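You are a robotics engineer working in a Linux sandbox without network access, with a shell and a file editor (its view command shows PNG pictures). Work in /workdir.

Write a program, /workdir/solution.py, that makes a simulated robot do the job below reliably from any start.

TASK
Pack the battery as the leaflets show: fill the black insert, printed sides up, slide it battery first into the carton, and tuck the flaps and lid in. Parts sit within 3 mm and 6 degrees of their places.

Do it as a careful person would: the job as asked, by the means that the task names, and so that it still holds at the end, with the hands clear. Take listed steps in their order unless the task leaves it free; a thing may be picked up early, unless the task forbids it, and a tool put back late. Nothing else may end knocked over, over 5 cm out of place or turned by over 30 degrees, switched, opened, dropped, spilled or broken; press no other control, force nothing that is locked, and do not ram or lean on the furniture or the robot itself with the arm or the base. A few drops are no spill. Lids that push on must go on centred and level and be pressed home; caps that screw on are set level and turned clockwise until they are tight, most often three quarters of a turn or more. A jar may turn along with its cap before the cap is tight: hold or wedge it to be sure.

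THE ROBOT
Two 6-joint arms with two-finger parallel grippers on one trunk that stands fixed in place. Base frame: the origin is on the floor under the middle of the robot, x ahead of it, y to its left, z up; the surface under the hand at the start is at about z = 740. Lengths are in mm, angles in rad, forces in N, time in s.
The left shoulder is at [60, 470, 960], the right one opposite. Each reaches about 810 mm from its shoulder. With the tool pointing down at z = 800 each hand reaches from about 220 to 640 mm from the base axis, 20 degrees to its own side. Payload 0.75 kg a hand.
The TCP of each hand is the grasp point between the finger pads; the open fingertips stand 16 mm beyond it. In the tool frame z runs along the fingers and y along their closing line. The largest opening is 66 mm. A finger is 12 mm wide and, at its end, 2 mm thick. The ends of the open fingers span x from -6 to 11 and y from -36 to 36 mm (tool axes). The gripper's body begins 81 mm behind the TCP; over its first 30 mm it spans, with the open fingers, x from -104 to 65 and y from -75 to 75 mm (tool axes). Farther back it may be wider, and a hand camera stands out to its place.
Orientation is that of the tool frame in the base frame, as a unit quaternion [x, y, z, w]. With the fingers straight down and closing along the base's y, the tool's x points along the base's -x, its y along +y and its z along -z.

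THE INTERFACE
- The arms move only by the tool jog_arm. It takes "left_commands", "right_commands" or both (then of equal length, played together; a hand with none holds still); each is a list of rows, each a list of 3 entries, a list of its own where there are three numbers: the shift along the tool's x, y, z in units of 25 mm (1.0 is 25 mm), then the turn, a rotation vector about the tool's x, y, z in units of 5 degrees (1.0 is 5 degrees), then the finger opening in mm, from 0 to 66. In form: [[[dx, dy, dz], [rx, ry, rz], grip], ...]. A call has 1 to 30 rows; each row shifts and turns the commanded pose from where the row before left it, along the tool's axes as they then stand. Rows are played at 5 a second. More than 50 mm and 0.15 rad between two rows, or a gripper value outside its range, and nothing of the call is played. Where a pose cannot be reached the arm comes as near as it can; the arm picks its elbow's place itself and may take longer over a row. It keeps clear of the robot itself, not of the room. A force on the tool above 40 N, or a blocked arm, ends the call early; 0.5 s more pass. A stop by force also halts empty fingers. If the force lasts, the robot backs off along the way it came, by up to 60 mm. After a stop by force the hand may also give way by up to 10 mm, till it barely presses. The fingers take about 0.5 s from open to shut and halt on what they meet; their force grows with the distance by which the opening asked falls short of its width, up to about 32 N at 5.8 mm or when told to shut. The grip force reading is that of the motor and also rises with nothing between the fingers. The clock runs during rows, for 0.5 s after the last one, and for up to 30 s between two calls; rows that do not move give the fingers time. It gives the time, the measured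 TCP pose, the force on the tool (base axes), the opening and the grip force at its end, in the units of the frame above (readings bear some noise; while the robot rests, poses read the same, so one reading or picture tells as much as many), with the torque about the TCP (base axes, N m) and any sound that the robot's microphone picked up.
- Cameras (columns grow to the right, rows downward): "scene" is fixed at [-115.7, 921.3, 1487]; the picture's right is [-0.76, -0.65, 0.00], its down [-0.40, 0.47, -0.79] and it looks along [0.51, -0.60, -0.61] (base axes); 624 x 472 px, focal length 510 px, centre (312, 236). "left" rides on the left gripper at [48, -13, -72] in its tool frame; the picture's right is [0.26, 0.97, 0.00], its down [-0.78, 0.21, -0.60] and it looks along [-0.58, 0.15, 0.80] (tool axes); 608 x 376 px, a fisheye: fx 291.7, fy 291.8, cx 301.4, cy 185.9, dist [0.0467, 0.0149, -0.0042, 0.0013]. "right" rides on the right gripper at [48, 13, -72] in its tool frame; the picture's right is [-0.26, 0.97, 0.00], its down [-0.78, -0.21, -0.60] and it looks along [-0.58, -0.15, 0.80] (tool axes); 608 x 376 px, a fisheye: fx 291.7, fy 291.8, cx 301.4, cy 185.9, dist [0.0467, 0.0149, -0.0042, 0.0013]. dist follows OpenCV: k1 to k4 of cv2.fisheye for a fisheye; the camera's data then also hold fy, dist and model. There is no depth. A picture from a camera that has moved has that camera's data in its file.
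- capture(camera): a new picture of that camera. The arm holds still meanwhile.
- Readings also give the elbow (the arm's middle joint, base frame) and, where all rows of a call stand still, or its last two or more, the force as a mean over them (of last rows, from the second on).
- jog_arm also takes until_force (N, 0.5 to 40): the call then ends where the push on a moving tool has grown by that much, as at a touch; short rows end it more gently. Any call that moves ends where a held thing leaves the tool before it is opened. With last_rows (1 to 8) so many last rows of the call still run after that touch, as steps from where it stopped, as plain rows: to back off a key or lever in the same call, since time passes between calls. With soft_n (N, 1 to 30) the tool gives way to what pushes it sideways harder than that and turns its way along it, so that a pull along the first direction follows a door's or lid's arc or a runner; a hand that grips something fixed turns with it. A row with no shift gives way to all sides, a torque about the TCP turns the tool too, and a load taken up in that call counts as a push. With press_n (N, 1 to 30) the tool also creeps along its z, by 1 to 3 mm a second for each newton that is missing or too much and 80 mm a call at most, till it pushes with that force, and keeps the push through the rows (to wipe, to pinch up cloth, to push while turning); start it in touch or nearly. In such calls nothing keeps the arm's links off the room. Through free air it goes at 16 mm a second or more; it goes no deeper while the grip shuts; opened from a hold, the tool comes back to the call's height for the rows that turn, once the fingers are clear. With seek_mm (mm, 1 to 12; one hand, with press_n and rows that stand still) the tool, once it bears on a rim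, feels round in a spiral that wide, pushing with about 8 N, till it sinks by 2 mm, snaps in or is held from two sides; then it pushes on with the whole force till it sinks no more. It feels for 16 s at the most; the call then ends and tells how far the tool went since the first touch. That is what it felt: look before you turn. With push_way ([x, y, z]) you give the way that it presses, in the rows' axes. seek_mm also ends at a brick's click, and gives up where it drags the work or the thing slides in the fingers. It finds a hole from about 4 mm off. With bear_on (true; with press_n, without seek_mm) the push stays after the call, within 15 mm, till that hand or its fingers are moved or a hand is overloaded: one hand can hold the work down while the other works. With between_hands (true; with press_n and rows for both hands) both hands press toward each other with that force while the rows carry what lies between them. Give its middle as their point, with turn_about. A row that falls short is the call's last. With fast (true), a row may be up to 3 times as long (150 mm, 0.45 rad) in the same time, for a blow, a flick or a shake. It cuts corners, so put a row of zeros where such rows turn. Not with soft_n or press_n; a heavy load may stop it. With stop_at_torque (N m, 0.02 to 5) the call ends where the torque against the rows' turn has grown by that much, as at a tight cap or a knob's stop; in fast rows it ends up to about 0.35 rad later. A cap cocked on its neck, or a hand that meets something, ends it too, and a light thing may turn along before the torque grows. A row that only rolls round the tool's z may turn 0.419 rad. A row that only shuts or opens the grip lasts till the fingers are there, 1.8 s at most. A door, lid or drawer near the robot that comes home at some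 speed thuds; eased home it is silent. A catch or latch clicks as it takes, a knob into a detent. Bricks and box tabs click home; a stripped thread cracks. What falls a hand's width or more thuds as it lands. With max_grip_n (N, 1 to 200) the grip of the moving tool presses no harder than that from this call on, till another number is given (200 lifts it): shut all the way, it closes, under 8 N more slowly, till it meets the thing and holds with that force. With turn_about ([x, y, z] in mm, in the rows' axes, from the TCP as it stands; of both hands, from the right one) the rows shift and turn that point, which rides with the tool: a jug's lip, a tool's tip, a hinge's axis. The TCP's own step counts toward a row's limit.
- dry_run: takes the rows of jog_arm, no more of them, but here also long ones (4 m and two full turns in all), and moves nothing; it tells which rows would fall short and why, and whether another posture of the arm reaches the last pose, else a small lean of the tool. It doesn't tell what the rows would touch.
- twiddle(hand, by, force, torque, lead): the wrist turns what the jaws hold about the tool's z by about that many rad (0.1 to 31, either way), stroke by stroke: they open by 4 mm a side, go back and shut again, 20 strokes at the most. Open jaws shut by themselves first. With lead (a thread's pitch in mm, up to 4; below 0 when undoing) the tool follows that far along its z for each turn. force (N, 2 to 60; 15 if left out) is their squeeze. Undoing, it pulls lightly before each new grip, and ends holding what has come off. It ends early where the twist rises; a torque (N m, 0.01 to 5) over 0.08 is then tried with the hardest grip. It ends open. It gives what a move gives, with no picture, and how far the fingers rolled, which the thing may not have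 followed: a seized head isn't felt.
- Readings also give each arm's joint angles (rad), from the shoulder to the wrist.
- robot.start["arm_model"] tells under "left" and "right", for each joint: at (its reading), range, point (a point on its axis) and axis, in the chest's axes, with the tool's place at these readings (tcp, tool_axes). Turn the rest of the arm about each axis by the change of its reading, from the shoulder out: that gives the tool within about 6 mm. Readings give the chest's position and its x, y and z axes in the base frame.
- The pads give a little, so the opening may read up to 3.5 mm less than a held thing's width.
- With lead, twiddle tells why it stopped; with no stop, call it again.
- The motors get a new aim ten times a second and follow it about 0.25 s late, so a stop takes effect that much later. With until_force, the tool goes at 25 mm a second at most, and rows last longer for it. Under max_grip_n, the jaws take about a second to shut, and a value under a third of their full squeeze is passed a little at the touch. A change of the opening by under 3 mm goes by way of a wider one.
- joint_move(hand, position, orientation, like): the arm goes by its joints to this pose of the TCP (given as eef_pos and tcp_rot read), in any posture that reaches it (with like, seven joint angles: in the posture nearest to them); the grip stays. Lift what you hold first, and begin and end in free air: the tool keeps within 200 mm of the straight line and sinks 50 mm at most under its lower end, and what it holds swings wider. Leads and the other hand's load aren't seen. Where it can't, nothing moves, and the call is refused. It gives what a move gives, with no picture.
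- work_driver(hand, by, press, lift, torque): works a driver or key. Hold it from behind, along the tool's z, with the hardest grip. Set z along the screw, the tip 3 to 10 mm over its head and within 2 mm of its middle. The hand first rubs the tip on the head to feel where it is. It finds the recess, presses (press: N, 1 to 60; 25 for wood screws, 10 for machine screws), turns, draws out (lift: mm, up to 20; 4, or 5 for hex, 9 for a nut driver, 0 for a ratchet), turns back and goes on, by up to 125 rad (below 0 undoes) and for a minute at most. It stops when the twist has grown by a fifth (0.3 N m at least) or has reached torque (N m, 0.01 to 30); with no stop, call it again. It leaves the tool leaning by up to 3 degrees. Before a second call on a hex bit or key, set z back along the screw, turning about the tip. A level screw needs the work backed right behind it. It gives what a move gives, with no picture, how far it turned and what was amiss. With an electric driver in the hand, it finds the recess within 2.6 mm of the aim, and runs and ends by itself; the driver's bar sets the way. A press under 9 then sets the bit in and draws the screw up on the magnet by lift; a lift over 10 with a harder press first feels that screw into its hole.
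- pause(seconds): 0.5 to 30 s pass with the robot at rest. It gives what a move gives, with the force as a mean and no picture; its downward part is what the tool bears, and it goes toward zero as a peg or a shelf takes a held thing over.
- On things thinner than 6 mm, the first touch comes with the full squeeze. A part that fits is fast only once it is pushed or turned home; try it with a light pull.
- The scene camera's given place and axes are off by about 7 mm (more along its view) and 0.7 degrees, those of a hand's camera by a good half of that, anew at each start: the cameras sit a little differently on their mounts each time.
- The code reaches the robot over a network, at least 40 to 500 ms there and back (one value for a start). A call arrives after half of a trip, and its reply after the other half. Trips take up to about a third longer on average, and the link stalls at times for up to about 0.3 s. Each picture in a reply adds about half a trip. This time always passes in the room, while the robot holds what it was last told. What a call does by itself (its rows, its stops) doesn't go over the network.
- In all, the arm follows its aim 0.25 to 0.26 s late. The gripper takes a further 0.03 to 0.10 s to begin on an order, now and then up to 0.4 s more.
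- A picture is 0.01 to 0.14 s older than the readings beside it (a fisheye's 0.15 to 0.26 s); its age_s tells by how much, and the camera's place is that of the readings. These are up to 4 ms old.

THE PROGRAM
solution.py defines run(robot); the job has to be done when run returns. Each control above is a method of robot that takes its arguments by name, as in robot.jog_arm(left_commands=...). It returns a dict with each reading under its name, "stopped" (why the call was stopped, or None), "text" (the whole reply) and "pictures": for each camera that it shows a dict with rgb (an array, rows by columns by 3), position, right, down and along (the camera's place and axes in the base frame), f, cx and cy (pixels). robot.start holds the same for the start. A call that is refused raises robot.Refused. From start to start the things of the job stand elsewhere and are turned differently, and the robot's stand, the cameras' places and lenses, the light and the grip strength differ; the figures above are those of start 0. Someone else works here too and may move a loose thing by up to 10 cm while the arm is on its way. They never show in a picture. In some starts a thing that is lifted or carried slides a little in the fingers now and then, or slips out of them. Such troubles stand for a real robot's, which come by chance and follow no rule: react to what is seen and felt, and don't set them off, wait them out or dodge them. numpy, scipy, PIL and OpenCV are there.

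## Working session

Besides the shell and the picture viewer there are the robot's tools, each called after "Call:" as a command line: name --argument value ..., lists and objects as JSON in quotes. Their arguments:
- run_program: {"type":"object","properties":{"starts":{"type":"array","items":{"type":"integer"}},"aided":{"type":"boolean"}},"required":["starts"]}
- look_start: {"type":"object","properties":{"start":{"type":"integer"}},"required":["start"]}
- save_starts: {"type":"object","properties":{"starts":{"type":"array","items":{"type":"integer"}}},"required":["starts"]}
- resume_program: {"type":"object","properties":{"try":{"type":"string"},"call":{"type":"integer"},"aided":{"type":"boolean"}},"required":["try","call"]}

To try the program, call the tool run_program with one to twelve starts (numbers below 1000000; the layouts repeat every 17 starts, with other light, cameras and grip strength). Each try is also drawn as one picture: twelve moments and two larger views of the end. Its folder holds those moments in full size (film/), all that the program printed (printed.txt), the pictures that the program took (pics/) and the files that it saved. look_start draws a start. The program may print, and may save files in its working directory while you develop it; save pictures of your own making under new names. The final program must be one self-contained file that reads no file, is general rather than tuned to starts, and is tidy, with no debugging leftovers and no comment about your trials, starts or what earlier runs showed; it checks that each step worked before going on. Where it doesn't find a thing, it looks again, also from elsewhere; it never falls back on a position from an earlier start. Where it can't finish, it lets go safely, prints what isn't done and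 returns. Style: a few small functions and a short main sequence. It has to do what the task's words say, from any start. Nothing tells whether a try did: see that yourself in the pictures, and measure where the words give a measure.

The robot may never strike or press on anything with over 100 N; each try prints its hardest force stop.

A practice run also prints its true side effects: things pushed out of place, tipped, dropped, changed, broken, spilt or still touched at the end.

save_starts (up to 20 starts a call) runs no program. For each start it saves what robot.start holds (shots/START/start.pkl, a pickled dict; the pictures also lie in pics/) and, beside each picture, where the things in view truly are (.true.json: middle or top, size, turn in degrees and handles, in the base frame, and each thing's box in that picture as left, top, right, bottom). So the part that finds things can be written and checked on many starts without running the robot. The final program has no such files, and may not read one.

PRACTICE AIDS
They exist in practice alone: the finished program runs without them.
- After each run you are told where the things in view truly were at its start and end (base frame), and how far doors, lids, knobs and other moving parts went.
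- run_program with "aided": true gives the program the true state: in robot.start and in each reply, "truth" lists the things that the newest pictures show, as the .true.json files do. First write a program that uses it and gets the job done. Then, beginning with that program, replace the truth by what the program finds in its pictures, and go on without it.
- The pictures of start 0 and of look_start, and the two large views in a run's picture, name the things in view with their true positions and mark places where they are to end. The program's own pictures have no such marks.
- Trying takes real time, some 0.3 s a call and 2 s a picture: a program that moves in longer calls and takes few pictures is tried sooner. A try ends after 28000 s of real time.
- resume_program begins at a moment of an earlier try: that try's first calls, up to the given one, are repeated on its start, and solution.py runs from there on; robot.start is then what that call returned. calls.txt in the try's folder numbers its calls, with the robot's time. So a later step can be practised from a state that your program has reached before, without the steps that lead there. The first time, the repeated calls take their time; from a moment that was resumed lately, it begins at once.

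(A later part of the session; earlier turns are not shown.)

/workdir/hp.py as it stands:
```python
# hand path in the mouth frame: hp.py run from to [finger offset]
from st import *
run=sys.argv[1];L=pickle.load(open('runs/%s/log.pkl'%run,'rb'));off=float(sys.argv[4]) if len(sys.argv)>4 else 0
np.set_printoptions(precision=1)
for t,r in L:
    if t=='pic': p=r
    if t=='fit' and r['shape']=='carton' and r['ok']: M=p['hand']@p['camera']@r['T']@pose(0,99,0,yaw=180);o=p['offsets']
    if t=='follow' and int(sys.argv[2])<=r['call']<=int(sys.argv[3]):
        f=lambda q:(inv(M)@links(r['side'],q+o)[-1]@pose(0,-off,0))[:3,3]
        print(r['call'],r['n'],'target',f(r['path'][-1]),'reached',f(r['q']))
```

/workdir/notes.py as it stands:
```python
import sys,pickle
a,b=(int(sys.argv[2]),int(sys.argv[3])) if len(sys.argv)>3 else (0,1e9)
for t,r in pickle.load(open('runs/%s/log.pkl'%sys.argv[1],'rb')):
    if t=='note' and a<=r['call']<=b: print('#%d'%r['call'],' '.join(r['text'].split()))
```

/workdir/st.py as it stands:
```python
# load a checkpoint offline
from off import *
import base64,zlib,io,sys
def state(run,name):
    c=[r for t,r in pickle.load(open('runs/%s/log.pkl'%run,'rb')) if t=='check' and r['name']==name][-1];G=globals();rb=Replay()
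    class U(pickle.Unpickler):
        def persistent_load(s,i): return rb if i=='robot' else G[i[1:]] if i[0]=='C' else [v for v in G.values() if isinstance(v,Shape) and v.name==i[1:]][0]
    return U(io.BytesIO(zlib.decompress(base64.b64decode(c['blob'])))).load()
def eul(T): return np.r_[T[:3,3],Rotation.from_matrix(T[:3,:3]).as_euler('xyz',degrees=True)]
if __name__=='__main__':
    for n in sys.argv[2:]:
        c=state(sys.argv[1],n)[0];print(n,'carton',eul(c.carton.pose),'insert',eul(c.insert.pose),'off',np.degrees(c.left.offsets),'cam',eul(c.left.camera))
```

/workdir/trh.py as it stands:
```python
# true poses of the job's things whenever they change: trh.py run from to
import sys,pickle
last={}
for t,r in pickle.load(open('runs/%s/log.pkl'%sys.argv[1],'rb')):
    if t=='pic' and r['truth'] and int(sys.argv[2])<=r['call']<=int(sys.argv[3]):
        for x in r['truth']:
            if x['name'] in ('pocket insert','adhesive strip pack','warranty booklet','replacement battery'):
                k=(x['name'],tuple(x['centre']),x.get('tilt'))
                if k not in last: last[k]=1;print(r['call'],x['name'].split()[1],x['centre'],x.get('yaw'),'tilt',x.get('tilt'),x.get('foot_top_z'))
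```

```bash
cd /workdir; python3 notes.py 032_start3 175 222 | grep -v 'parts rest\|fingers' | cut -c1-170; python3 trh.py 032_start3 180 222; python3 hp.py 032_start3 205 222; echo; python3 notes.py 032_start13 208 252 | grep -v 'parts rest\|fingers'| cut -c1-170;  python3 trh.py 032_start13 208 252; python3 hp.py 032_start13 236 252
```

```text
#177 track l insert True 1.00 177/177 [-1.38 -0.79 0.51 0.04 -0.16 -0. ]
#179 track l insert True 1.00 148/148 [-0.44 0.65 -0.07 0.04 -0.19 -0.1 ]
#187 settle 7 [ 1.54 -0.69 2.38] [ 0.3 0.28 -0.08]
#189 GRASP left insert level [285.36 -14.77 739.56 0.22 -0.11 -78.25] grip [ 12.3 0. 9.62 0. 5. -90. ] got [12.23 0.37 11.57]
#191 hold insert w 15.9 1.00 91/91 [-0. -0.07 0.56 0.14 -0.3 -0.06] hand [ 12.29 0.48 10.95 0.04 4.97 -89.89]
#194 hold insert w 15.9 0.97 89/90 [ 0. -0.27 -0.11 0.32 -0.04 0.06] hand [ 12.3 0.8 11.04 -0.01 4.65 -89.95]
#196 hold insert w 15.9 0.94 86/91 [ 0.01 -0.12 -0.07 0.08 0.01 0.09] hand [ 12.29 0.92 11.11 0. 4.57 -90.04]
#198 hold insert w 15.9 0.79 76/91 [ 0.05 -0.06 0.01 0.07 0.03 0.06] hand [ 12.23 0.98 11.11 0.03 4.5 -90.1 ]
#199 settle 0 [ 0.12 0.46 -0.03] [-0.13 0.01 -0.19]
#202 slide 9 3 [ 1.69 -0.99 1.22 -0.06 -0.18 -0.11]
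#203 slide 45 1 [ 0.4 0.39 0.35 0.04 0.06 -0.14]
#204 slide 88 1 [ 1.89 -0.35 -0.33 -0.19 -0.1 -0.05]
#214 track l carton True 0.58 38/52 [-7.37 -2.34 0.17 0.01 0. -0.15]
#219 track l carton False 0.34 53/115 [ -5.03 -12.87 -0.11 -0. -0.02 -6.53]
#222 PRINT Trying again: the carton is not where it was
191 insert [284.0, -14.0, 760.0] -79.0 tilt 0 [753.0, 767.0]
191 battery [276.0, 25.0, 763.0] -79.0 tilt 0 [760.0, 765.0]
191 booklet [294.0, -62.0, 762.0] -79.0 tilt 0 [760.0, 763.0]
191 strip [276.0, -67.0, 758.0] -79.0 tilt 0 [757.0, 759.0]
191 strip [311.0, -61.0, 758.0] -78.0 tilt 0 [757.0, 759.0]
194 insert [320.0, 101.0, 784.0] -90.0 tilt 0 [777.0, 792.0]
194 battery [321.0, 141.0, 787.0] -90.0 tilt 0 [784.0, 789.0]
194 booklet [321.0, 52.0, 786.0] -90.0 tilt 0 [785.0, 788.0]
194 strip [302.0, 52.0, 783.0] -90.0 tilt 0 [782.0, 784.0]
194 strip [338.0, 51.0, 783.0] -89.0 tilt 0 [782.0, 784.0]
196 insert [321.0, 136.0, 782.0] -90.0 tilt 0 [775.0, 789.0]
196 battery [322.0, 176.0, 784.0] -91.0 tilt 0 [782.0, 787.0]
196 booklet [322.0, 87.0, 784.0] -90.0 tilt 0 [782.0, 786.0]
196 strip [303.0, 86.0, 781.0] -90.0 tilt 0 [779.0, 782.0]
196 strip [339.0, 85.0, 780.0] -90.0 tilt 0 [779.0, 782.0]
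198 insert [320.0, 145.0, 781.0] -90.0 tilt 1 [773.0, 789.0]
198 battery [320.0, 185.0, 783.0] -90.0 tilt 1 [780.0, 786.0]
198 booklet [320.0, 96.0, 783.0] -90.0 tilt 1 [781.0, 785.0]
198 strip [301.0, 95.0, 780.0] -90.0 tilt 1 [778.0, 781.0]
198 strip [337.0, 94.0, 779.0] -89.0 tilt 1 [778.0, 780.0]
214 insert [321.0, 345.0, 786.0] -90.0 tilt 5 [770.0, 801.0]
214 battery [321.0, 384.0, 792.0] -90.0 tilt 5 [786.0, 798.0]
214 booklet [321.0, 295.0, 783.0] -90.0 tilt 5 [779.0, 787.0]
214 strip [303.0, 295.0, 779.0] -90.0 tilt 5 [776.0, 782.0]
214 strip [339.0, 295.0, 779.0] -88.0 tilt 5 [776.0, 782.0]
206 5 target [  0.5 -19.4  38.4] reached [  0.4 -20.4  37.8]
209 28 target [  -0.5 -118.7    5.3] reached [  -0.4 -119.8    4.1]
211 44 target [-0.5  6.9  7.8] reached [0.3 5.1 8.8]
212 5 target [ -0.5 -28.6  38.8] reached [  1.4 -29.4  39. ]
213 8 target [ 71.4 -11.6  33.7] reached [ 71.9 -12.5  32.2]
215 7 target [ 70.9 -12.3   6.4] reached [ 71.2 -11.8   5.9]
216 13 target [41.8 -1.8  6.4] reached [42.5 -1.7  6.3]
217 10 target [ 29.  -25.   33.4] reached [ 30.6 -23.8  32.5]
218 9 target [-73.4 -15.1  33.3] reached [-73.1 -14.   31.5]
220 2 target [-72.9 -20.9  50.3] reached [-74.  -18.9  51.3]

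#208 track l carton True 1.00 178/178 [ 0.1 -0.4 -0.24 -0. -0. 0.29]
#210 track l carton True 0.94 144/148 [ 0.27 0.33 -0.01 -0.04 -0.03 -0.04]
#212 track l insert True 1.00 181/181 [-0.94 1.01 0.19 -0.08 0.13 0.06]
#214 track l insert True 0.83 135/157 [ 0.66 -0.22 -0.1 -0.03 0.11 0.18]
#220 settle 5 [ 0.28 -0.45 -0.57] [-0.12 0.01 0.03]
#222 GRASP left insert level [ 284.57 105.47 739.69 -0.01 -0.01 -100.94] grip [12.3 0. 9.62 0. 5. 90. ] got [12.33 -0.43 10.82]
#224 hold insert w 16.1 1.00 96/96 [ 0.23 -0.85 -0.21 -0.63 0.32 0.1 ] hand [12.04 0.27 11.1 -0.15 4.51 89.97]
#227 hold insert w 16.1 1.00 96/96 [-0.04 -0.23 0.04 0.13 -0.04 -0.12] hand [12.09 0.55 11.05 -0.11 4.65 90.09]
#227 track l carton True 0.98 64/64 [-0.79 0.28 -0.01 -0.03 -0.01 -0.14]
#229 hold insert w 16.1 1.00 95/95 [-0.02 0.07 -0.04 -0.1 -0.02 0.09] hand [12.12 0.43 11.09 -0.09 4.55 90. ]
#229 track l carton True 1.00 88/88 [ 0.15 0.27 0.05 -0.05 -0.08 0.03]
#231 hold insert w 16.1 0.85 83/95 [-0.05 0.1 -0.04 -0.13 -0.03 0.14] hand [12.17 0.28 11.12 -0.06 4.42 89.86]
#231 track l carton True 1.00 98/98 [-0.06 0.2 0.06 -0.04 -0.09 -0. ]
#232 settle 0 [0.19 0.48 0.06] [ 0.01 -0.12 0.19]
#233 slide 9 1 [ 0. 0.42 0.28 0.12 -0.2 0.13]
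#234 slide 45 1 [ 0.48 0.15 0.37 0.12 -0.19 0.02]
#235 slide 88 1 [ 0.63 -0.46 0.66 -0.13 -0.13 -0.04]
#244 track l carton True 0.75 49/58 [-0.44 -0.23 -0.24 -0.01 0.02 0.36]
#249 track l carton False 0.57 88/115 [-0.64 -6.82 0.76 0. 0.06 -1.75]
#252 PRINT Trying again: the carton is not where it was
208 insert [287.0, 108.0, 747.0] -100.0 tilt 0 [740.0, 754.0]
208 battery [294.0, 147.0, 749.0] -100.0 tilt 0 [747.0, 752.0]
208 booklet [278.0, 58.0, 749.0] -100.0 tilt 0 [747.0, 750.0]
224 insert [287.0, 107.0, 761.0] -100.0 tilt 0 [754.0, 768.0]
224 battery [294.0, 145.0, 763.0] -100.0 tilt 0 [761.0, 766.0]
224 booklet [279.0, 59.0, 763.0] -100.0 tilt 0 [761.0, 764.0]
227 insert [319.0, 202.0, 785.0] -90.0 tilt 1 [777.0, 793.0]
227 battery [320.0, 241.0, 787.0] -90.0 tilt 1 [784.0, 790.0]
227 booklet [319.0, 153.0, 788.0] -90.0 tilt 1 [786.0, 790.0]
229 insert [321.0, 235.0, 782.0] -90.0 tilt 1 [775.0, 790.0]
229 battery [322.0, 274.0, 785.0] -90.0 tilt 1 [782.0, 787.0]
229 booklet [321.0, 186.0, 785.0] -90.0 tilt 1 [783.0, 787.0]
231 insert [320.0, 244.0, 782.0] -90.0 tilt 1 [774.0, 790.0]
231 battery [321.0, 283.0, 784.0] -90.0 tilt 1 [781.0, 787.0]
231 booklet [321.0, 194.0, 784.0] -90.0 tilt 1 [782.0, 787.0]
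244 insert [319.0, 347.0, 777.0] -91.0 tilt 5 [762.0, 792.0]
244 battery [321.0, 386.0, 783.0] -91.0 tilt 5 [777.0, 789.0]
244 booklet [318.0, 297.0, 774.0] -91.0 tilt 5 [770.0, 778.0]
249 insert [316.0, 353.0, 777.0] -95.0 tilt 5 [762.0, 793.0]
249 battery [320.0, 391.0, 784.0] -95.0 tilt 5 [777.0, 790.0]
249 booklet [312.0, 302.0, 775.0] -95.0 tilt 5 [770.0, 779.0]
237 5 target [ -0.6 -18.4  39.1] reached [ -3.  -17.4  38.9]
239 19 target [  -0.  -119.6    4.9] reached [  -1.  -120.5    5.7]
241 44 target [-0.   6.1  7.3] reached [-0.4  1.9  9.7]
242 5 target [ -0.1 -29.4  38.4] reached [ -0.  -30.2  40.2]
243 8 target [ 72.  -12.4  33.5] reached [ 73.2 -12.4  33.2]
245 7 target [ 71.9 -12.9   6.7] reached [ 70.2 -12.9   7.6]
246 12 target [42.9 -1.8  6.7] reached [45.9 -4.1  8.7]
247 10 target [ 29.8 -24.8  33.7] reached [ 29.1 -26.1  34.1]
248 9 target [-72.2 -12.5  33.7] reached [-72.1 -12.2  33.7]
250 2 target [-72.2 -19.1  52.5] reached [-71.7 -20.1  53.8]
```

```bash
cd /workdir; ls; wc -l src/*.py; cat src/a_core.py src/b_arm.py
```

```text
bench.py
build.py
dev
ed.py
fake.py
fit_fing.py
fit_fing2.py
fit_ins.py
fit_ins0.py
fit_sag.py
fl.py
hp.py
kinerr.py
mf.py
mont.py
noise.py
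notes.py
off.py
pics
rect0.py
runs
sf.py
shots
show.py
showfit.py
solution.py
src
src_v1
src_v2
st.py
start0
summ.py
t1.py
t10.py
t11.py
t12.py
t13.py
t14.py
t15.py
t16.py
t17.py
t18.py
t19.py
t2.py
t20.py
t21.py
t22.py
t23.py
t24.py
t25.py
t26.py
t27.py
t28.py
t29.py
t3.py
t4.py
t5.py
t6.py
t7.py
t8.py
t9.py
tools.py
tr.py
trh.py
v
  110 src/a_core.py
  115 src/b_arm.py
  109 src/c_shapes.py
  214 src/d_vision.py
   52 src/e_grips.py
  251 src/f_cell.py
  238 src/g_job.py
   25 src/h_main.py
 1114 total
"""Packs a phone battery: fills the insert, slides it into the carton and shuts the carton.

Poses are 4x4 matrices in mm; their angles are in degrees, the joints' in rad. A hand's frame
lies midway between its fingertips, with z up along the fingers, y along their closing line
and the camera on the -x side. A thing's frame lies in the middle of its underside.
"""
import itertools
from collections import namedtuple
from contextlib import suppress

import cv2
import numpy as np
from numpy.linalg import inv, norm
from scipy.signal import fftconvolve
from scipy.spatial.transform import Rotation


class Trouble(Exception):
    """A step that could not be done."""


# ---------------------------------------------------------------- poses

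def pose(x=0, y=0, z=0, roll=0, pitch=0, yaw=0):
    T = np.eye(4)
    T[:3, :3] = Rotation.from_euler("xyz", [roll, pitch, yaw], degrees=True).as_matrix()
    T[:3, 3] = x, y, z
    return T


def motion(twist):
    """The pose of a shift and a rotation vector."""
    T = np.eye(4)
    T[:3, :3] = Rotation.from_rotvec(twist[3:], degrees=True).as_matrix()
    T[:3, 3] = twist[:3]
    return T


def between(A, B):
    """The shift and rotation vector that lead from pose A to pose B, in A's axes."""
    T = inv(A) @ B
    return np.r_[T[:3, 3], Rotation.from_matrix(T[:3, :3]).as_rotvec(degrees=True)]


def apply(T, points):
    return np.asarray(points, float) @ T[:3, :3].T + T[:3, 3]


def heading(T):
    return np.degrees(np.arctan2(T[1, 0], T[0, 0]))


def up(T, height):
    return pose(z=height) @ T


# ---------------------------------------------------------------- the arms' geometry

SIDE = {"left": 1, "right": -1}
UPPER_ARM, FOREARM = np.array([59.55, 0, 300]), 300
JOINTS = [((0, 0, 0), 2), ((0, 0, 0), 1), (UPPER_ARM, 1), ((FOREARM, 0, 0), 0), ((0, 0, 0), 1), ((0, 0, 0), 0)]
LOWEST, HIGHEST = np.array([[-2.9, -1.7, -1.15, -2.9, .12, -3], [2.9, 1.18, 1.48, 2.9, 2.16, 3]])
TIPS = pose(215.8, 0, -3.1, pitch=-90)      # the hand's frame, from the wrist
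TCP = pose(3.1, 0, 16, pitch=180)           # the robot's tool frame, from the hand's


def shoulder(side):
    return pose(60, 470 * SIDE[side], 960)


def links(side, q):
    """The frames of the six joints and, last, of the hand."""
    frames = [shoulder(side)]
    for (place, axis), angle in zip(JOINTS, q):
        frames.append(frames[-1] @ motion(np.r_[place, np.eye(3)[axis] * np.degrees(angle)]))
    return frames[1:] + [frames[-1] @ TIPS]


def joints(side, hand):
    """The joint angles of a hand pose; beyond reach the arm is stretched toward it."""
    wrist = inv(shoulder(side)) @ hand @ inv(TIPS)
    x, y, z = wrist[:3, 3]
    waist, out, span, upper = np.arctan2(y, x), np.hypot(x, y), norm([x, y, z]), norm(UPPER_ARM)
    rise = np.arctan2(z, out) + np.arccos(min((upper**2 + span**2 - FOREARM**2) / (2 * upper * span), 1))
    lift = np.arctan2(UPPER_ARM[2], UPPER_ARM[0]) - rise
    droop = -np.arctan2(z - upper * np.sin(rise), out - upper * np.cos(rise))
    M = Rotation.from_euler("ZY", [waist, droop]).as_matrix().T @ wrist[:3, :3]
    return np.array([waist, lift, droop - lift, np.arctan2(M[1, 0], -M[2, 0]),
                     np.arccos(np.clip(M[0, 0], -1, 1)), np.arctan2(M[0, 1], M[0, 2])])


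def jacobian(side, q, frame):
    """How a frame that rides on the hand moves, in its own axes, for each joint."""
    columns = []
    for link, (_, axis) in zip(links(side, q), JOINTS):
        seen = inv(frame) @ link
        columns.append(np.r_[np.cross(seen[:3, 3], seen[:3, axis]), np.degrees(seen[:3, axis])])
    return np.array(columns).T


def sag_and_friction(side, q):
    """How far each joint's aim must lead it to bear the arm's weight, and to get it moving."""
    frames = links(side, q)
    lever = np.array([[np.cross(link[:3, axis], frames[k][:3, 3] - link[:3, 3])[2] for k in (2, 3, 6)]
                      for link, (_, axis) in zip(frames, JOINTS)])
    weight = np.array([[0, 0, 0], [.014, .027, .011], [0, .008, .0245], [0, 0, .022], [0, 0, .022], [0, 0, 0]])
    sag = (lever * weight).sum(1)
    return sag / 1000, np.array([4.5, 1.6 + .53 * abs(sag[1]), 5.8, .5, .5, 3.5]) / 1000


# ---------------------------------------------------------------- moving

class Arm:
    """One arm. Its joints read off by `offsets`, which the pictures correct as the job goes on."""

    def __init__(self, robot, side):
        self.robot, self.side, s = robot, side, SIDE[side]
        self.offsets = np.zeros(6)
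        self.trim = np.zeros((2, 6))
        self.camera = TCP @ pose(48, -12.8 * s, -71.8)
        self.camera[:3, :3] = TCP[:3, :3] @ Rotation.from_matrix(np.transpose(
            [[.2562 * s, .9666, 0], [-.7755, .2056 * s, -.5968], [-.577, .1527 * s, .8024]])).as_matrix()
        self.camera_doubt = np.diag([3, 3, 4, .25, .25, .25]) ** 2
        self.grip, self.travel, self.calibrated = 66, 0, side == "left"
        self.load, self.hold = None, None           # the thing in the hand, and its pose there
        self.read(robot.start)
        self.aim = self.q

    def read(self, reply):
        s = SIDE[self.side]
        angles = np.array(reply[self.side + "_joint angles"])[[0, 1, 3, 4, 5, 6]]
        self.q = angles * [-s, 1, 1, -s, 1, -s] - [0, 0, np.pi / 2, 0, 0, 0]
        self.width = reply[self.side + "_gripper_width"]

    def correct(self, change):
        self.offsets = self.offsets + change

    @property
    def pose(self):
        return links(self.side, self.q + self.offsets)[-1]

    def solve(self, target):
        return joints(self.side, target) - self.offsets

    def slack(self, *targets):
        """How far the joints stay from their ends at these poses; below zero one is out of reach."""
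        q = np.array([self.solve(target) for target in targets])
        return np.minimum(q - LOWEST, HIGHEST - q).min()

    def jump(self, target):
        """Go through free air by the joints; this also sets the robot's aim to a known pose."""
        self.aim = self.solve(target)
        tool = links(self.side, self.aim)[-1] @ TCP
        self.travel += norm(between(self.pose, target)[:3])
        self.read(self.robot.joint_move(hand=self.side, position=tool[:3, 3].tolist(),
                                        orientation=Rotation.from_matrix(tool[:3, :3]).as_quat().tolist()))

    def send(self, aims, **options):
        """Play joint aims as rows, with more rows where a step is too long."""
        tools = [links(self.side, self.aim)[-1] @ TCP]
        for aim in aims:
            size = norm(between(tools[-1], links(self.side, aim)[-1] @ TCP) / [40, 40, 40, 7.5, 7.5, 7.5])
            tools += [links(self.side, q)[-1] @ TCP for q in np.linspace(self.aim, aim, 2 + int(size))[1:]]
            self.aim = aim
        steps = [between(a, b) for a, b in zip(tools, tools[1:])]
        rows = [[(step[:3] / 25).tolist(), (step[3:] / 5).tolist(), self.grip] for step in steps]
        for chunk in np.array_split(np.arange(len(rows)), 1 + (len(rows) - 1) // 30):
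            reply = self.robot.jog_arm(**{self.side + "_commands": [rows[i] for i in chunk]}, **options)
            self.read(reply)
            if reply["stopped"] or "out of reach" in reply["text"]:
                self.aim = self.q + sag_and_friction(self.side, self.q)[0]
                raise Trouble("the arm was stopped: %s" % (reply["stopped"] or "out of reach"))

    def follow(self, path, free=True):
        """Go through joint readings, each joint led by its sag and friction, and end at ease."""
        aims, at, way = [], self.q, np.zeros(6)
        for q in path:
            way = np.where(abs(q - at) > 6e-4, np.sign(q - at), way)
            at = np.where(abs(q - at) > 6e-4, q, at)
            sag, friction = sag_and_friction(self.side, q)
            aims.append(q + sag + self.trim[0] + way * (friction + self.trim[1]))
        self.send(aims + 2 * aims[-1:] + [q + sag + self.trim[0]])
        miss = np.clip(path[-1] - self.q, -.01, .01) * free
        self.trim = np.clip(self.trim + [.2 * miss * abs(way), .04 * miss * way], [[-.005], [-.002]], [[.005], [.002]])

    def move(self, *targets, step=25, free=True):
        """Move the fingertips in straight lines, by about `step` mm a row."""
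        if self.slack(*targets) < -.02:
            raise Trouble("a place is out of the arm's reach")
        path, start = [self.q], self.pose
        for target in targets:
            first, last = path[-1] + self.offsets, joints(self.side, target)
            length = max(norm(between(start, target)[:3]), 220 * abs(last - first).max())
            for share in .5 - .5 * np.cos(np.linspace(0, np.pi, 2 + int(1.4 * length / step))[1:]):
                hand = links(self.side, first + share * (last - first))[-1]
                hand[:3, 3] = start[:3, 3] + share * (target - start)[:3, 3]
                path.append(self.solve(hand).clip(LOWEST, HIGHEST))
            start, self.travel = target, self.travel + length
        self.follow(path[1:], free)

    def settle(self, target, within=.3):
        """Bring the fingertips to a place: to its height with the whole arm, the rest of the way with the wrist."""
        for _ in range(8):
            if (abs(target - self.pose)[:3, 3] < [2, 2, .6]).all() and norm(between(target, self.pose)[3:]) < .8:
                break
            self.follow([self.solve(target)])
        if norm((target - self.pose)[:3, 3]) > 5:
            raise Trouble("the hand has met something")
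        for _ in range(5):
            miss = (target - self.pose)[:2, 3]
            if abs(miss).max() < within:
                break
            sway = (self.pose[:3, :3] @ jacobian(self.side, self.q, self.pose)[:3])[:2, 3:5]
            self.send([self.aim + np.r_[0, 0, 0, np.linalg.solve(sway, miss), 0]])

    def holds(self):
        """Whether something keeps the fingers from shutting as far as they were told."""
        self.send([self.aim] * 3)
        return self.width > self.grip + 2

    def fingers(self, opening, force=200, rows=3):
        self.grip = float(np.clip(opening, 0, 66))
        self.send([self.aim] * rows, max_grip_n=force)
```

```bash
cd /workdir; cat src/c_shapes.py src/d_vision.py
```

```text
# ---------------------------------------------------------------- what the things look like

RED, GREEN, BLUE, MAT_HUE = np.eye(4)               # the layers of a picture in which edges are sought
GREENER, YELLOWER, BRIGHTER = (GREEN - RED / 2 - BLUE / 2) / 45, (RED - BLUE) / 50, (RED + GREEN + BLUE) / 150
MAT, PLATE, WHITE, BLACK = (60, 135, 75), (185, 188, 188), (225, 225, 225), (35, 35, 38)


def edge(a, b, contrast, facing=(0, 0, 1), gap=3):
    """Points along an edge. To its right, the colour grows along `contrast`; it shows toward `facing`."""
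    a, b = np.array(a, float), np.array(b, float)
    count = max(2, int(norm(b - a) / gap))
    return np.array([np.r_[a + share * (b - a), (b - a) / norm(b - a), contrast, facing]
                     for share in (np.arange(count) + .5) / count])


def frame(box, z, contrast, side=0, lean=1, corner=1, gap=3):
    """The four edges of a level rectangle; they show from outside (side 1), inside (-1) or above (0)."""
    x0, x1, y0, y1 = box
    corners = np.array([[x0, y0, z], [x1, y0, z], [x1, y1, z], [x0, y1, z]], float)
    edges = []
    for a, b in zip(corners, np.roll(corners, -1, 0)):
        along = (b - a) / norm(b - a)
        facing = side * np.cross(along, [0, 0, 1]) + [0, 0, lean]
        edges.append(edge(a + corner * along, b - corner * along, contrast, facing, gap))
    return np.vstack(edges)


def outline(box, height, contrast, corner=1, gap=3):
    """A block's silhouette: its far upper and its near lower edges."""
    return np.vstack([frame(box, height, contrast, -1, 0, corner, gap), frame(box, 0, contrast, 1, 0, corner, gap)])


def within(points, box):
    return ((points[..., :2] > box[::2]) & (points[..., :2] < box[1::2])).all(-1)


def around(x, y, length, width):
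    return x - length / 2, x + length / 2, y - width / 2, y + width / 2


class Shape:
    """A kind of thing: its size, outline and marks, a rough drawing to search for, and where its top is higher or lower."""

    def __init__(self, name, size, border, marks, drawing, relief=(), dark=False):
        self.name, self.size, self.drawing = name, np.array(size), drawing
        self.marks, self.edges = np.vstack(marks or border), np.vstack(border + marks)
        self.on_black = self.marks if dark else self.edges
        self.corners = np.array(list(itertools.product((-.5, .5), (-.5, .5), (0, 1)))) * size
        self.relief = [(around(0, 0, *size[:2]), size[2]), *relief]

    def top(self, points, margin=.8):
        """The height of the top at points, or near them if it is higher there."""
        heights = np.full(len(points), -99.)
        for box, height in self.relief:
            heights[within(points, box + np.array([-1, 1, -1, 1]) * (margin if height >= self.size[2] else -margin))] = height
        return heights


BOOKLET_POCKET, BATTERY_POCKET, SLOT = (20.6, 79.4, -37.7, 37.7), (-84.4, 4, -20.1, 20.1), (-53.6, -26.8, -40.8, 40.8)
RIMS = np.vstack([frame(box, 14, 3 * BRIGHTER, -1, -.2) for box in (BOOKLET_POCKET, BATTERY_POCKET, SLOT)])
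BODY = -93.5, 93.5, -50, 50
INSERT = Shape("insert", (187, 100, 14), [frame(BODY, 14, MAT_HUE, corner=8)],
               [RIMS[~within(RIMS, BATTERY_POCKET) & ~within(RIMS, SLOT)]],
               [((-118, 118, -74, 74), MAT), ((-96, 96, -53, 53), (60, 60, 62))],
               [(BOOKLET_POCKET, 7.2), (around(50, 17.5, 51, 29), 4.2), (around(50, -17.5, 51, 29), 4.2), (BATTERY_POCKET, 7.1), (SLOT, 3)])
REST = Shape("parts rest", (290, 110, 4), [frame((-145, 145, -55, 55), 4, -BRIGHTER, corner=3, gap=6)], [],
             [((-175, 175, -85, 85), MAT), ((-145, 145, -55, 55), PLATE)],
             [(around(*block), 20.5) for block in ((10, 30, 34, 14), (10, -30, 34, 14), (100, 0, 36, 50), (-90, 0, 60, 21))])
BARS = [(-21.3, 10.7, -9.9, -2.6), (-21.3, 10.7, 2.6, 9.9)]
STRIP = Shape("strip pack", (48, 26, 2), [outline((-23.8, 23.8, -12.9, 12.9), 2, GREENER, gap=2)],
              [edge((12.7, -12, 2), (12.7, 12, 2), BRIGHTER / 2, gap=2)] + [frame(bar, 2, -BRIGHTER / 2, gap=2) for bar in BARS],
              [((-24, 24, -13, 13), (90, 50, 160)), ((12.7, 24, -13, 13), (225, 165, 205))] + [(bar, WHITE) for bar in BARS])
TITLE = (-19.1, 18.6, 22.8, 31.3)
BOOKLET = Shape("booklet", (56, 72, 3), [frame((-28, 28, -36, 36), 3, -2 * BRIGHTER, gap=2)], [frame(TITLE, 3, BRIGHTER, gap=2)],
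                [((-28, 28, -36, 36), WHITE), (TITLE, (100, 100, 100)), ((-23.5, 20, -28, 19), (190, 190, 190))])
RATING = -38.4, -.2, 6.3, 14.4
CELL, BOARD = outline((-42.5, 45, -18.2, 18.2), 4.6, BRIGHTER, gap=2), outline((0, 42.5, -17.8, 17.8), 3.4, BRIGHTER, gap=2)
BATTERY = Shape("battery", (86, 37, 4.6), [CELL[CELL[:, 0] < 27], BOARD[BOARD[:, 0] > 29]],
                [frame((-38.3, -19.4, 6.3, 14.5), 4.6, -BRIGHTER, gap=1.5), frame((-16.5, -.1, 6.3, 13.8), 4.6, -BRIGHTER, gap=1.5),
                 edge((-38, -15, 4.6), (-17, -15, 4.6), -2 * BRIGHTER, gap=2), edge((4, -15.2, 4.6), (19, -15.2, 4.6), -2 * BRIGHTER, gap=2),
                 frame((30, 34, -14.7, -7.7), 4.3, -BRIGHTER / 2 - YELLOWER / 2, corner=.5, gap=.7)],
                [((-43, 43, -18.5, 18.5), BLACK), (RATING, (130, 150, 170)), ((30, 43, -15, -7.5), (150, 110, 60)),
                 ((-38, -10, -1.5, 3.5), (80, 85, 90)), ((-38, 17, -10, -3), (55, 55, 60)), ((4, 19, -15, -11.5), (110, 120, 130)),
                 ((-38, -17, -15, -12), (80, 80, 85))], [((29, 45, -20, 20), 3.4)], dark=True)
BARCODE, BAND, TOP = (0, 48, 72, 92.2), (-54.5, 54.5, -99, -85.2), frame((-54.5, 54.5, -99, 99), 20, GREEN / 100, -1, 0, 3)
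CARTON = Shape("carton", (109, 198, 20), [TOP[TOP[:, 1] > -83]],
               [frame(BARCODE, 20, -BRIGHTER, gap=1.5), frame(BAND, 20, -.35 * YELLOWER, corner=8)],
               [((-85, 85, -125, 150), MAT), ((-58, 58, -105, 99), (65, 68, 75)), ((-52, 52, 99, 128), WHITE),
                (BAND, (200, 130, 45)), (BARCODE, (170, 170, 170))])


def finger_edges(width):
    """The edges of the fingers that stand out against the table, in the hand's frame."""
    edges = []
    for side in (1, -1):
        tip, heel, back, knuckle, root = (np.array(
            [[-4.8, 0, -.5], [4.8, 0, .3], [-4.8, 1.54, -.75], [-14.2, 21.6, 46], [24.8, 5.45, 56]])
            + [0, width / 2, 0]) * [1, side, 1]
        for a, b, first, last in ((tip, heel, .1, .9), (back, knuckle, .6, .03), (heel, root, .03, .8)):
            edges.append(edge(a + first * (b - a), a + last * (b - a), side * GREEN / 50, gap=1.6))
    return np.vstack(edges)


def finger_hulls(width):
    points = np.array([[-5, 0, -1], [5, 0, 0], [-5, 1.6, -1], [-14.2, 21.6, 46], [24.8, 5.4, 56], [-14, 5, 46],
                       [-16, 45, 41], [-21, 45, 56], [-21, 5, 56], [28, 6, 86], [3, 45, 86]]) + [0, width / 2, 0]
    return [part * [1, side, 1] for side in (1, -1) for part in (points[:6], points[3:])]


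# ---------------------------------------------------------------- seeing

class View:
    """A picture of a hand's camera, with the parts that the fingers hide."""

    def __init__(self, arm, picture):
        self.arm, self.lens = arm, picture
        self.rgb = cv2.GaussianBlur(picture["rgb"].astype(np.float32), (0, 0), .7)
        self.layers = np.dstack([self.rgb, tones(self.rgb)[..., 1]]).astype(np.float32)
        self.light = cv2.GaussianBlur(255 * (picture["rgb"] / 255) ** 2.2, (0, 0), .7).astype(np.float32)
        self.clear = np.zeros(self.rgb.shape[:2], np.uint8)
        self.clear[4:-4, 4:-4] = 1

    @property
    def pose(self):
        return self.arm.pose @ self.arm.camera

    def pixels(self, T, points):
        """Where points show that are given in a frame T, which is given in the camera's."""
        points, lens = apply(T, points), self.lens
        out = np.hypot(points[..., 0], points[..., 1]) + 1e-9
        angle = np.arctan2(out, points[..., 2])
        bent = angle * np.polyval([*lens["dist"][::-1], 1], angle**2)
        return points[..., :2] * (bent / out)[..., None] * [lens["f"], lens["fy"]] + [lens["cx"], lens["cy"]]

    def hide(self, T, corners):
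        points = np.array([a + share * (b - a) for a in corners for b in corners for share in (0, .25, .5)])
        hull = cv2.convexHull(self.pixels(T, points).astype(np.int32))
        cv2.fillConvexPoly(self.clear, hull, 0)
        cv2.polylines(self.clear, [hull], True, 0, 7)

    def sample(self, image, pixels):
        pixels = pixels.astype(np.float32)
        return cv2.remap(image, pixels[..., 0], pixels[..., 1], cv2.INTER_LINEAR)

    def colours(self, frame, points):
        """The colours at points that are given in a frame."""
        return self.sample(self.rgb, self.pixels(inv(self.pose) @ frame, points))

    def feel_edges(self, T, edges, radius):
        """Search across each edge point: gives its pixel, its normal, the way to the edge, and whether it shows."""
        points, along, contrast, facing = np.split(edges, [3, 6, 10], axis=1)
        at = self.pixels(T, points)
        normal = (self.pixels(T, points + .1 * along) - at)[:, ::-1] * [-1, 1]
        normal /= norm(normal, axis=1, keepdims=True)
        steps = np.arange(-radius - 1, radius + 1.1, .5)
        line = at[:, None] + steps[:, None] * normal[:, None]
        clear = self.sample(self.clear, line)
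        layers, light = (np.gradient(self.sample(image, line), .5, axis=1) * clear[..., None] for image in (self.layers, self.light))
        slope, fine = (layers * contrast[:, None]).sum(2), (light * contrast[:, None, :3]).sum(2)
        by_hue = contrast[:, 3] > 0
        slope[by_hue] += (layers[by_hue] @ BRIGHTER / 2).clip(0)
        fine[by_hue] = norm(layers[by_hue, :, :3], axis=2)
        best = (np.minimum(slope, .3 + .1 * slope) * (1 - .4 * (steps / radius)**2)).argmax(1)
        way, peak = steps[best], slope[np.arange(len(at)), best]
        for _ in range(3):
            weight = fine.clip(0)**2 * np.exp(-(steps - way[:, None])**2 / 3) + 1e-9
            way = weight @ steps / weight.sum(1)
        shows = (((inv(T)[:3, 3] - points) * facing).sum(1) > 0) & (clear[:, len(steps) // 2] > 0)
        return at, normal, np.where(peak > .06, way, 99), shows

    def descend(self, T, edges, doubt, radius, twist):
        """Fit a pose to the edges within so many pixels: gives the motion to it and how well that is known."""
        for radius in [*np.geomspace(radius, 2, 6).round(), 2]:
            at, normal, way, shows = self.feel_edges(T @ motion(twist), edges, radius)
            slopes = np.array([((self.pixels(T @ motion(twist + step), edges[:, :3]) - at) * normal).sum(1) * 100
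                               for step in np.eye(6) / 100]).T
            step = np.zeros(6)
            for spread in np.geomspace(radius / 2, max(radius / 6, .6), 6):
                weight = shows / (1 + ((way - slopes @ step) / spread)**2)**2 / max(1, spread)**2
                known = slopes.T @ (slopes * weight[:, None])
                step = np.linalg.solve(known + inv(doubt), slopes.T @ (weight * way) - inv(doubt) @ twist)
            twist = twist + step
        return twist, known

    def align(self, T, edges, doubt, reach, least, start=np.zeros(6)):
        """The best fit from a start and from `reach` mm around it: its agreement, its motion, and what it tells."""
        fits = []
        for x, y, share in ((0, 0, .1), (0, 0, 1), (0, 0, .4), (1, 0, .7), (-1, 0, .7), (0, 1, .7), (0, -1, .7)):
            radius = 2 + share * reach * 290 / norm(T[:3, 3])
            twist, known = self.descend(T, edges, doubt, radius, start + [x * reach, y * reach, 0, 0, 0, 0])
            fits.append((self.agreement(T @ motion(twist), edges, least), twist, known))
            if fits[-1][0] > .93:
                break
        return max(fits, key=lambda fit: fit[0])

    def agreement(self, T, edges, least=1):
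        """The share of the edge points in view, so many at the least, that the picture bears out along and across."""
        near = max(1, 160 / norm(T[:3, 3]))
        *_, way, shows = self.feel_edges(T, edges, round(2 * near))
        met, along = shows & (abs(way) < 1.3 * near), abs(edges[:, 3]) > .7
        return min(met.sum() / max(shows.sum(), least), *[(met[some].sum() + 8) / (shows[some].sum() + 8) for some in (along, ~along)])

    def share(self, T, shape, margin=0):
        """How much of a thing's top, and of a margin around it, is in clear view."""
        top = (grid(3, 1 / 6) + [0, 0, 1]) * (shape.size + [2 * margin, 2 * margin, 0])
        return self.sample(self.clear, self.pixels(T, top)).mean()

    def candidates(self, shape, middle, reach, count=6):
        """The poses within reach of a place at which the picture, seen from above, is most like the shape's drawing."""
        scale = max(shape.size) / 32
        half = int(max(np.hypot(box[1], box[3]) for box, _ in shape.drawing) / scale) + 2
        span, yaws = int(reach / scale), np.arange(0, 360, 6)
        pixels = self.pixels(inv(self.pose) @ pose(*middle + [0, 0, shape.size[2]]), grid(half + span, scale))
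        image, clear = tones(self.sample(self.rgb, pixels)), self.sample(self.clear, pixels)[..., None]
        scores = np.array([likeness(image, clear, shape, apply(pose(yaw=-yaw), grid(half, scale))) for yaw in yaws])
        found = []
        while scores.max() > .4 and len(found) < count:
            turn, row, column = np.unravel_index(scores.argmax(), scores.shape)
            found.append(pose(*middle + grid(span, scale)[row, column], yaw=yaws[turn]))
            scores[abs((yaws - yaws[turn] + 180) % 360 - 180) < 120, max(row - 8, 0):row + 9, max(column - 8, 0):column + 9] = 0
        return found


def grid(half, scale):
    steps = np.arange(-half, half + 1) * scale
    return np.dstack([*np.meshgrid(steps, steps), np.zeros((len(steps), len(steps)))])


def tones(rgb):
    """Brightness and two hues, of which a shadow changes only the first."""
    return np.log(np.add(rgb, 15) / 115) @ np.array([[1 / 3, -1.5, 1], [1 / 3, 3, 0], [1 / 3, -1.5, -1]])


def likeness(image, clear, shape, points):
    """The correlation of a shape's drawing with an image at each place, over the image's clear parts."""
    def total(a, b):
        return fftconvolve(a.astype(np.float32), b[::-1, ::-1].astype(np.float32), "valid", axes=(0, 1))

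    def spread(squares, sums):
        return (squares - sums**2 / count).sum(2).clip(0) + .002 * count[..., 0]

    paint, inside = np.zeros(points.shape), np.zeros((*points.shape[:2], 1))
    for box, colour in shape.drawing:
        paint[within(points, box)], inside[within(points, box)] = tones(colour), 1
    image, count = image * clear, total(clear, inside).clip(0) + 1
    seen, drawn = total(image, inside), total(clear, paint)
    shared = (total(image, paint) - seen * drawn / count).sum(2) * np.sqrt(count[..., 0] / inside.sum())
    return shared / np.sqrt(spread(total(image**2, inside), seen) * spread(total(clear, paint**2), drawn))


LEVEL = np.diag([15, 15, .5, .15, .15, 8]) ** 2     # the doubt about a thing that lies flat at a known height
ASTRAY = np.diag([15, 15, 8, 8, 8, 8]) ** 2         # and about one that fell or was moved


class Thing:
    """A thing of the job. Its `home` is where it last lay flat, a part's `seat` its place in the insert."""

    def __init__(self, shape, place, seat=None):
        self.shape, self.pose, self.home, self.seat = shape, place, place, seat
        self.doubt, self.lost, self.seated, self.grips_tried = LEVEL, False, False, []

    def lose(self):
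        self.doubt, self.lost, self.seated = ASTRAY, True, False

    def correct(self, change):
        self.pose = self.pose @ motion(change)


class Belief:
    """A Kalman filter over the arms' joint offsets and the poses of the things that lie still."""

    def __init__(self, arms):
        """At first the hands may be turned by some degrees from their readings, but shifted by little."""
        self.members, self.doubt = [], np.zeros((0, 0))
        for arm in arms:
            usual = shoulder(arm.side) @ pose(420, 0, -150)
            shift = jacobian(arm.side, joints(arm.side, usual), usual @ TCP)[:3]
            self.forget(arm, inv(np.eye(6) / .05**2 + shift.T @ shift / 5**2))

    def rows(self, member):
        return np.eye(len(self.doubt))[6 * self.members.index(member):][:6]

    def forget(self, member, doubt):
        if member not in self.members:
            self.members.append(member)
            self.doubt = np.pad(self.doubt, (0, 6))
        rows = self.rows(member)
        others = np.eye(len(self.doubt)) - rows.T @ rows
        self.doubt = others @ self.doubt @ others + rows.T @ doubt @ rows

    def age(self, arm):
        """The offsets hold less well the farther the arm has gone since its last picture."""
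        rows = self.rows(arm)
        self.doubt += rows.T @ rows * (.0007**2 + .0001**2 * arm.travel)
        arm.travel = 0

    def link(self, arm, thing):
        """How the thing's pose, as the arm's camera sees it, hangs on the filter's state."""
        return self.rows(thing) - jacobian(arm.side, arm.q + arm.offsets, thing.pose) @ self.rows(arm)

    def spread(self, arm, place):
        """The doubt that the arm's offsets cast on a pose that its camera sees."""
        slopes = jacobian(arm.side, arm.q + arm.offsets, place) @ self.rows(arm)
        return slopes @ self.doubt @ slopes.T

    def take_in(self, view, thing, twist, known, sure):
        """Correct the arm and the things by a fit. One far from what was expected counts only if it is sure."""
        for moved in (False, True):
            link = self.link(view.arm, thing)
            noise = inv(known + 1e-4 * np.eye(6)) + np.diag([.1, .1, .15, .08, .08, .05])**2
            weight = inv(link @ self.doubt @ link.T + noise)
            if moved or twist @ weight @ twist < 25:
                break
            if not sure:
                return False
            self.forget(thing, thing.doubt)
        gain = self.doubt @ link.T @ weight
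        self.doubt = self.doubt - gain @ link @ self.doubt
        for member, change in zip(self.members, (gain @ twist).reshape(-1, 6)):
            member.correct(change)
        return True
```

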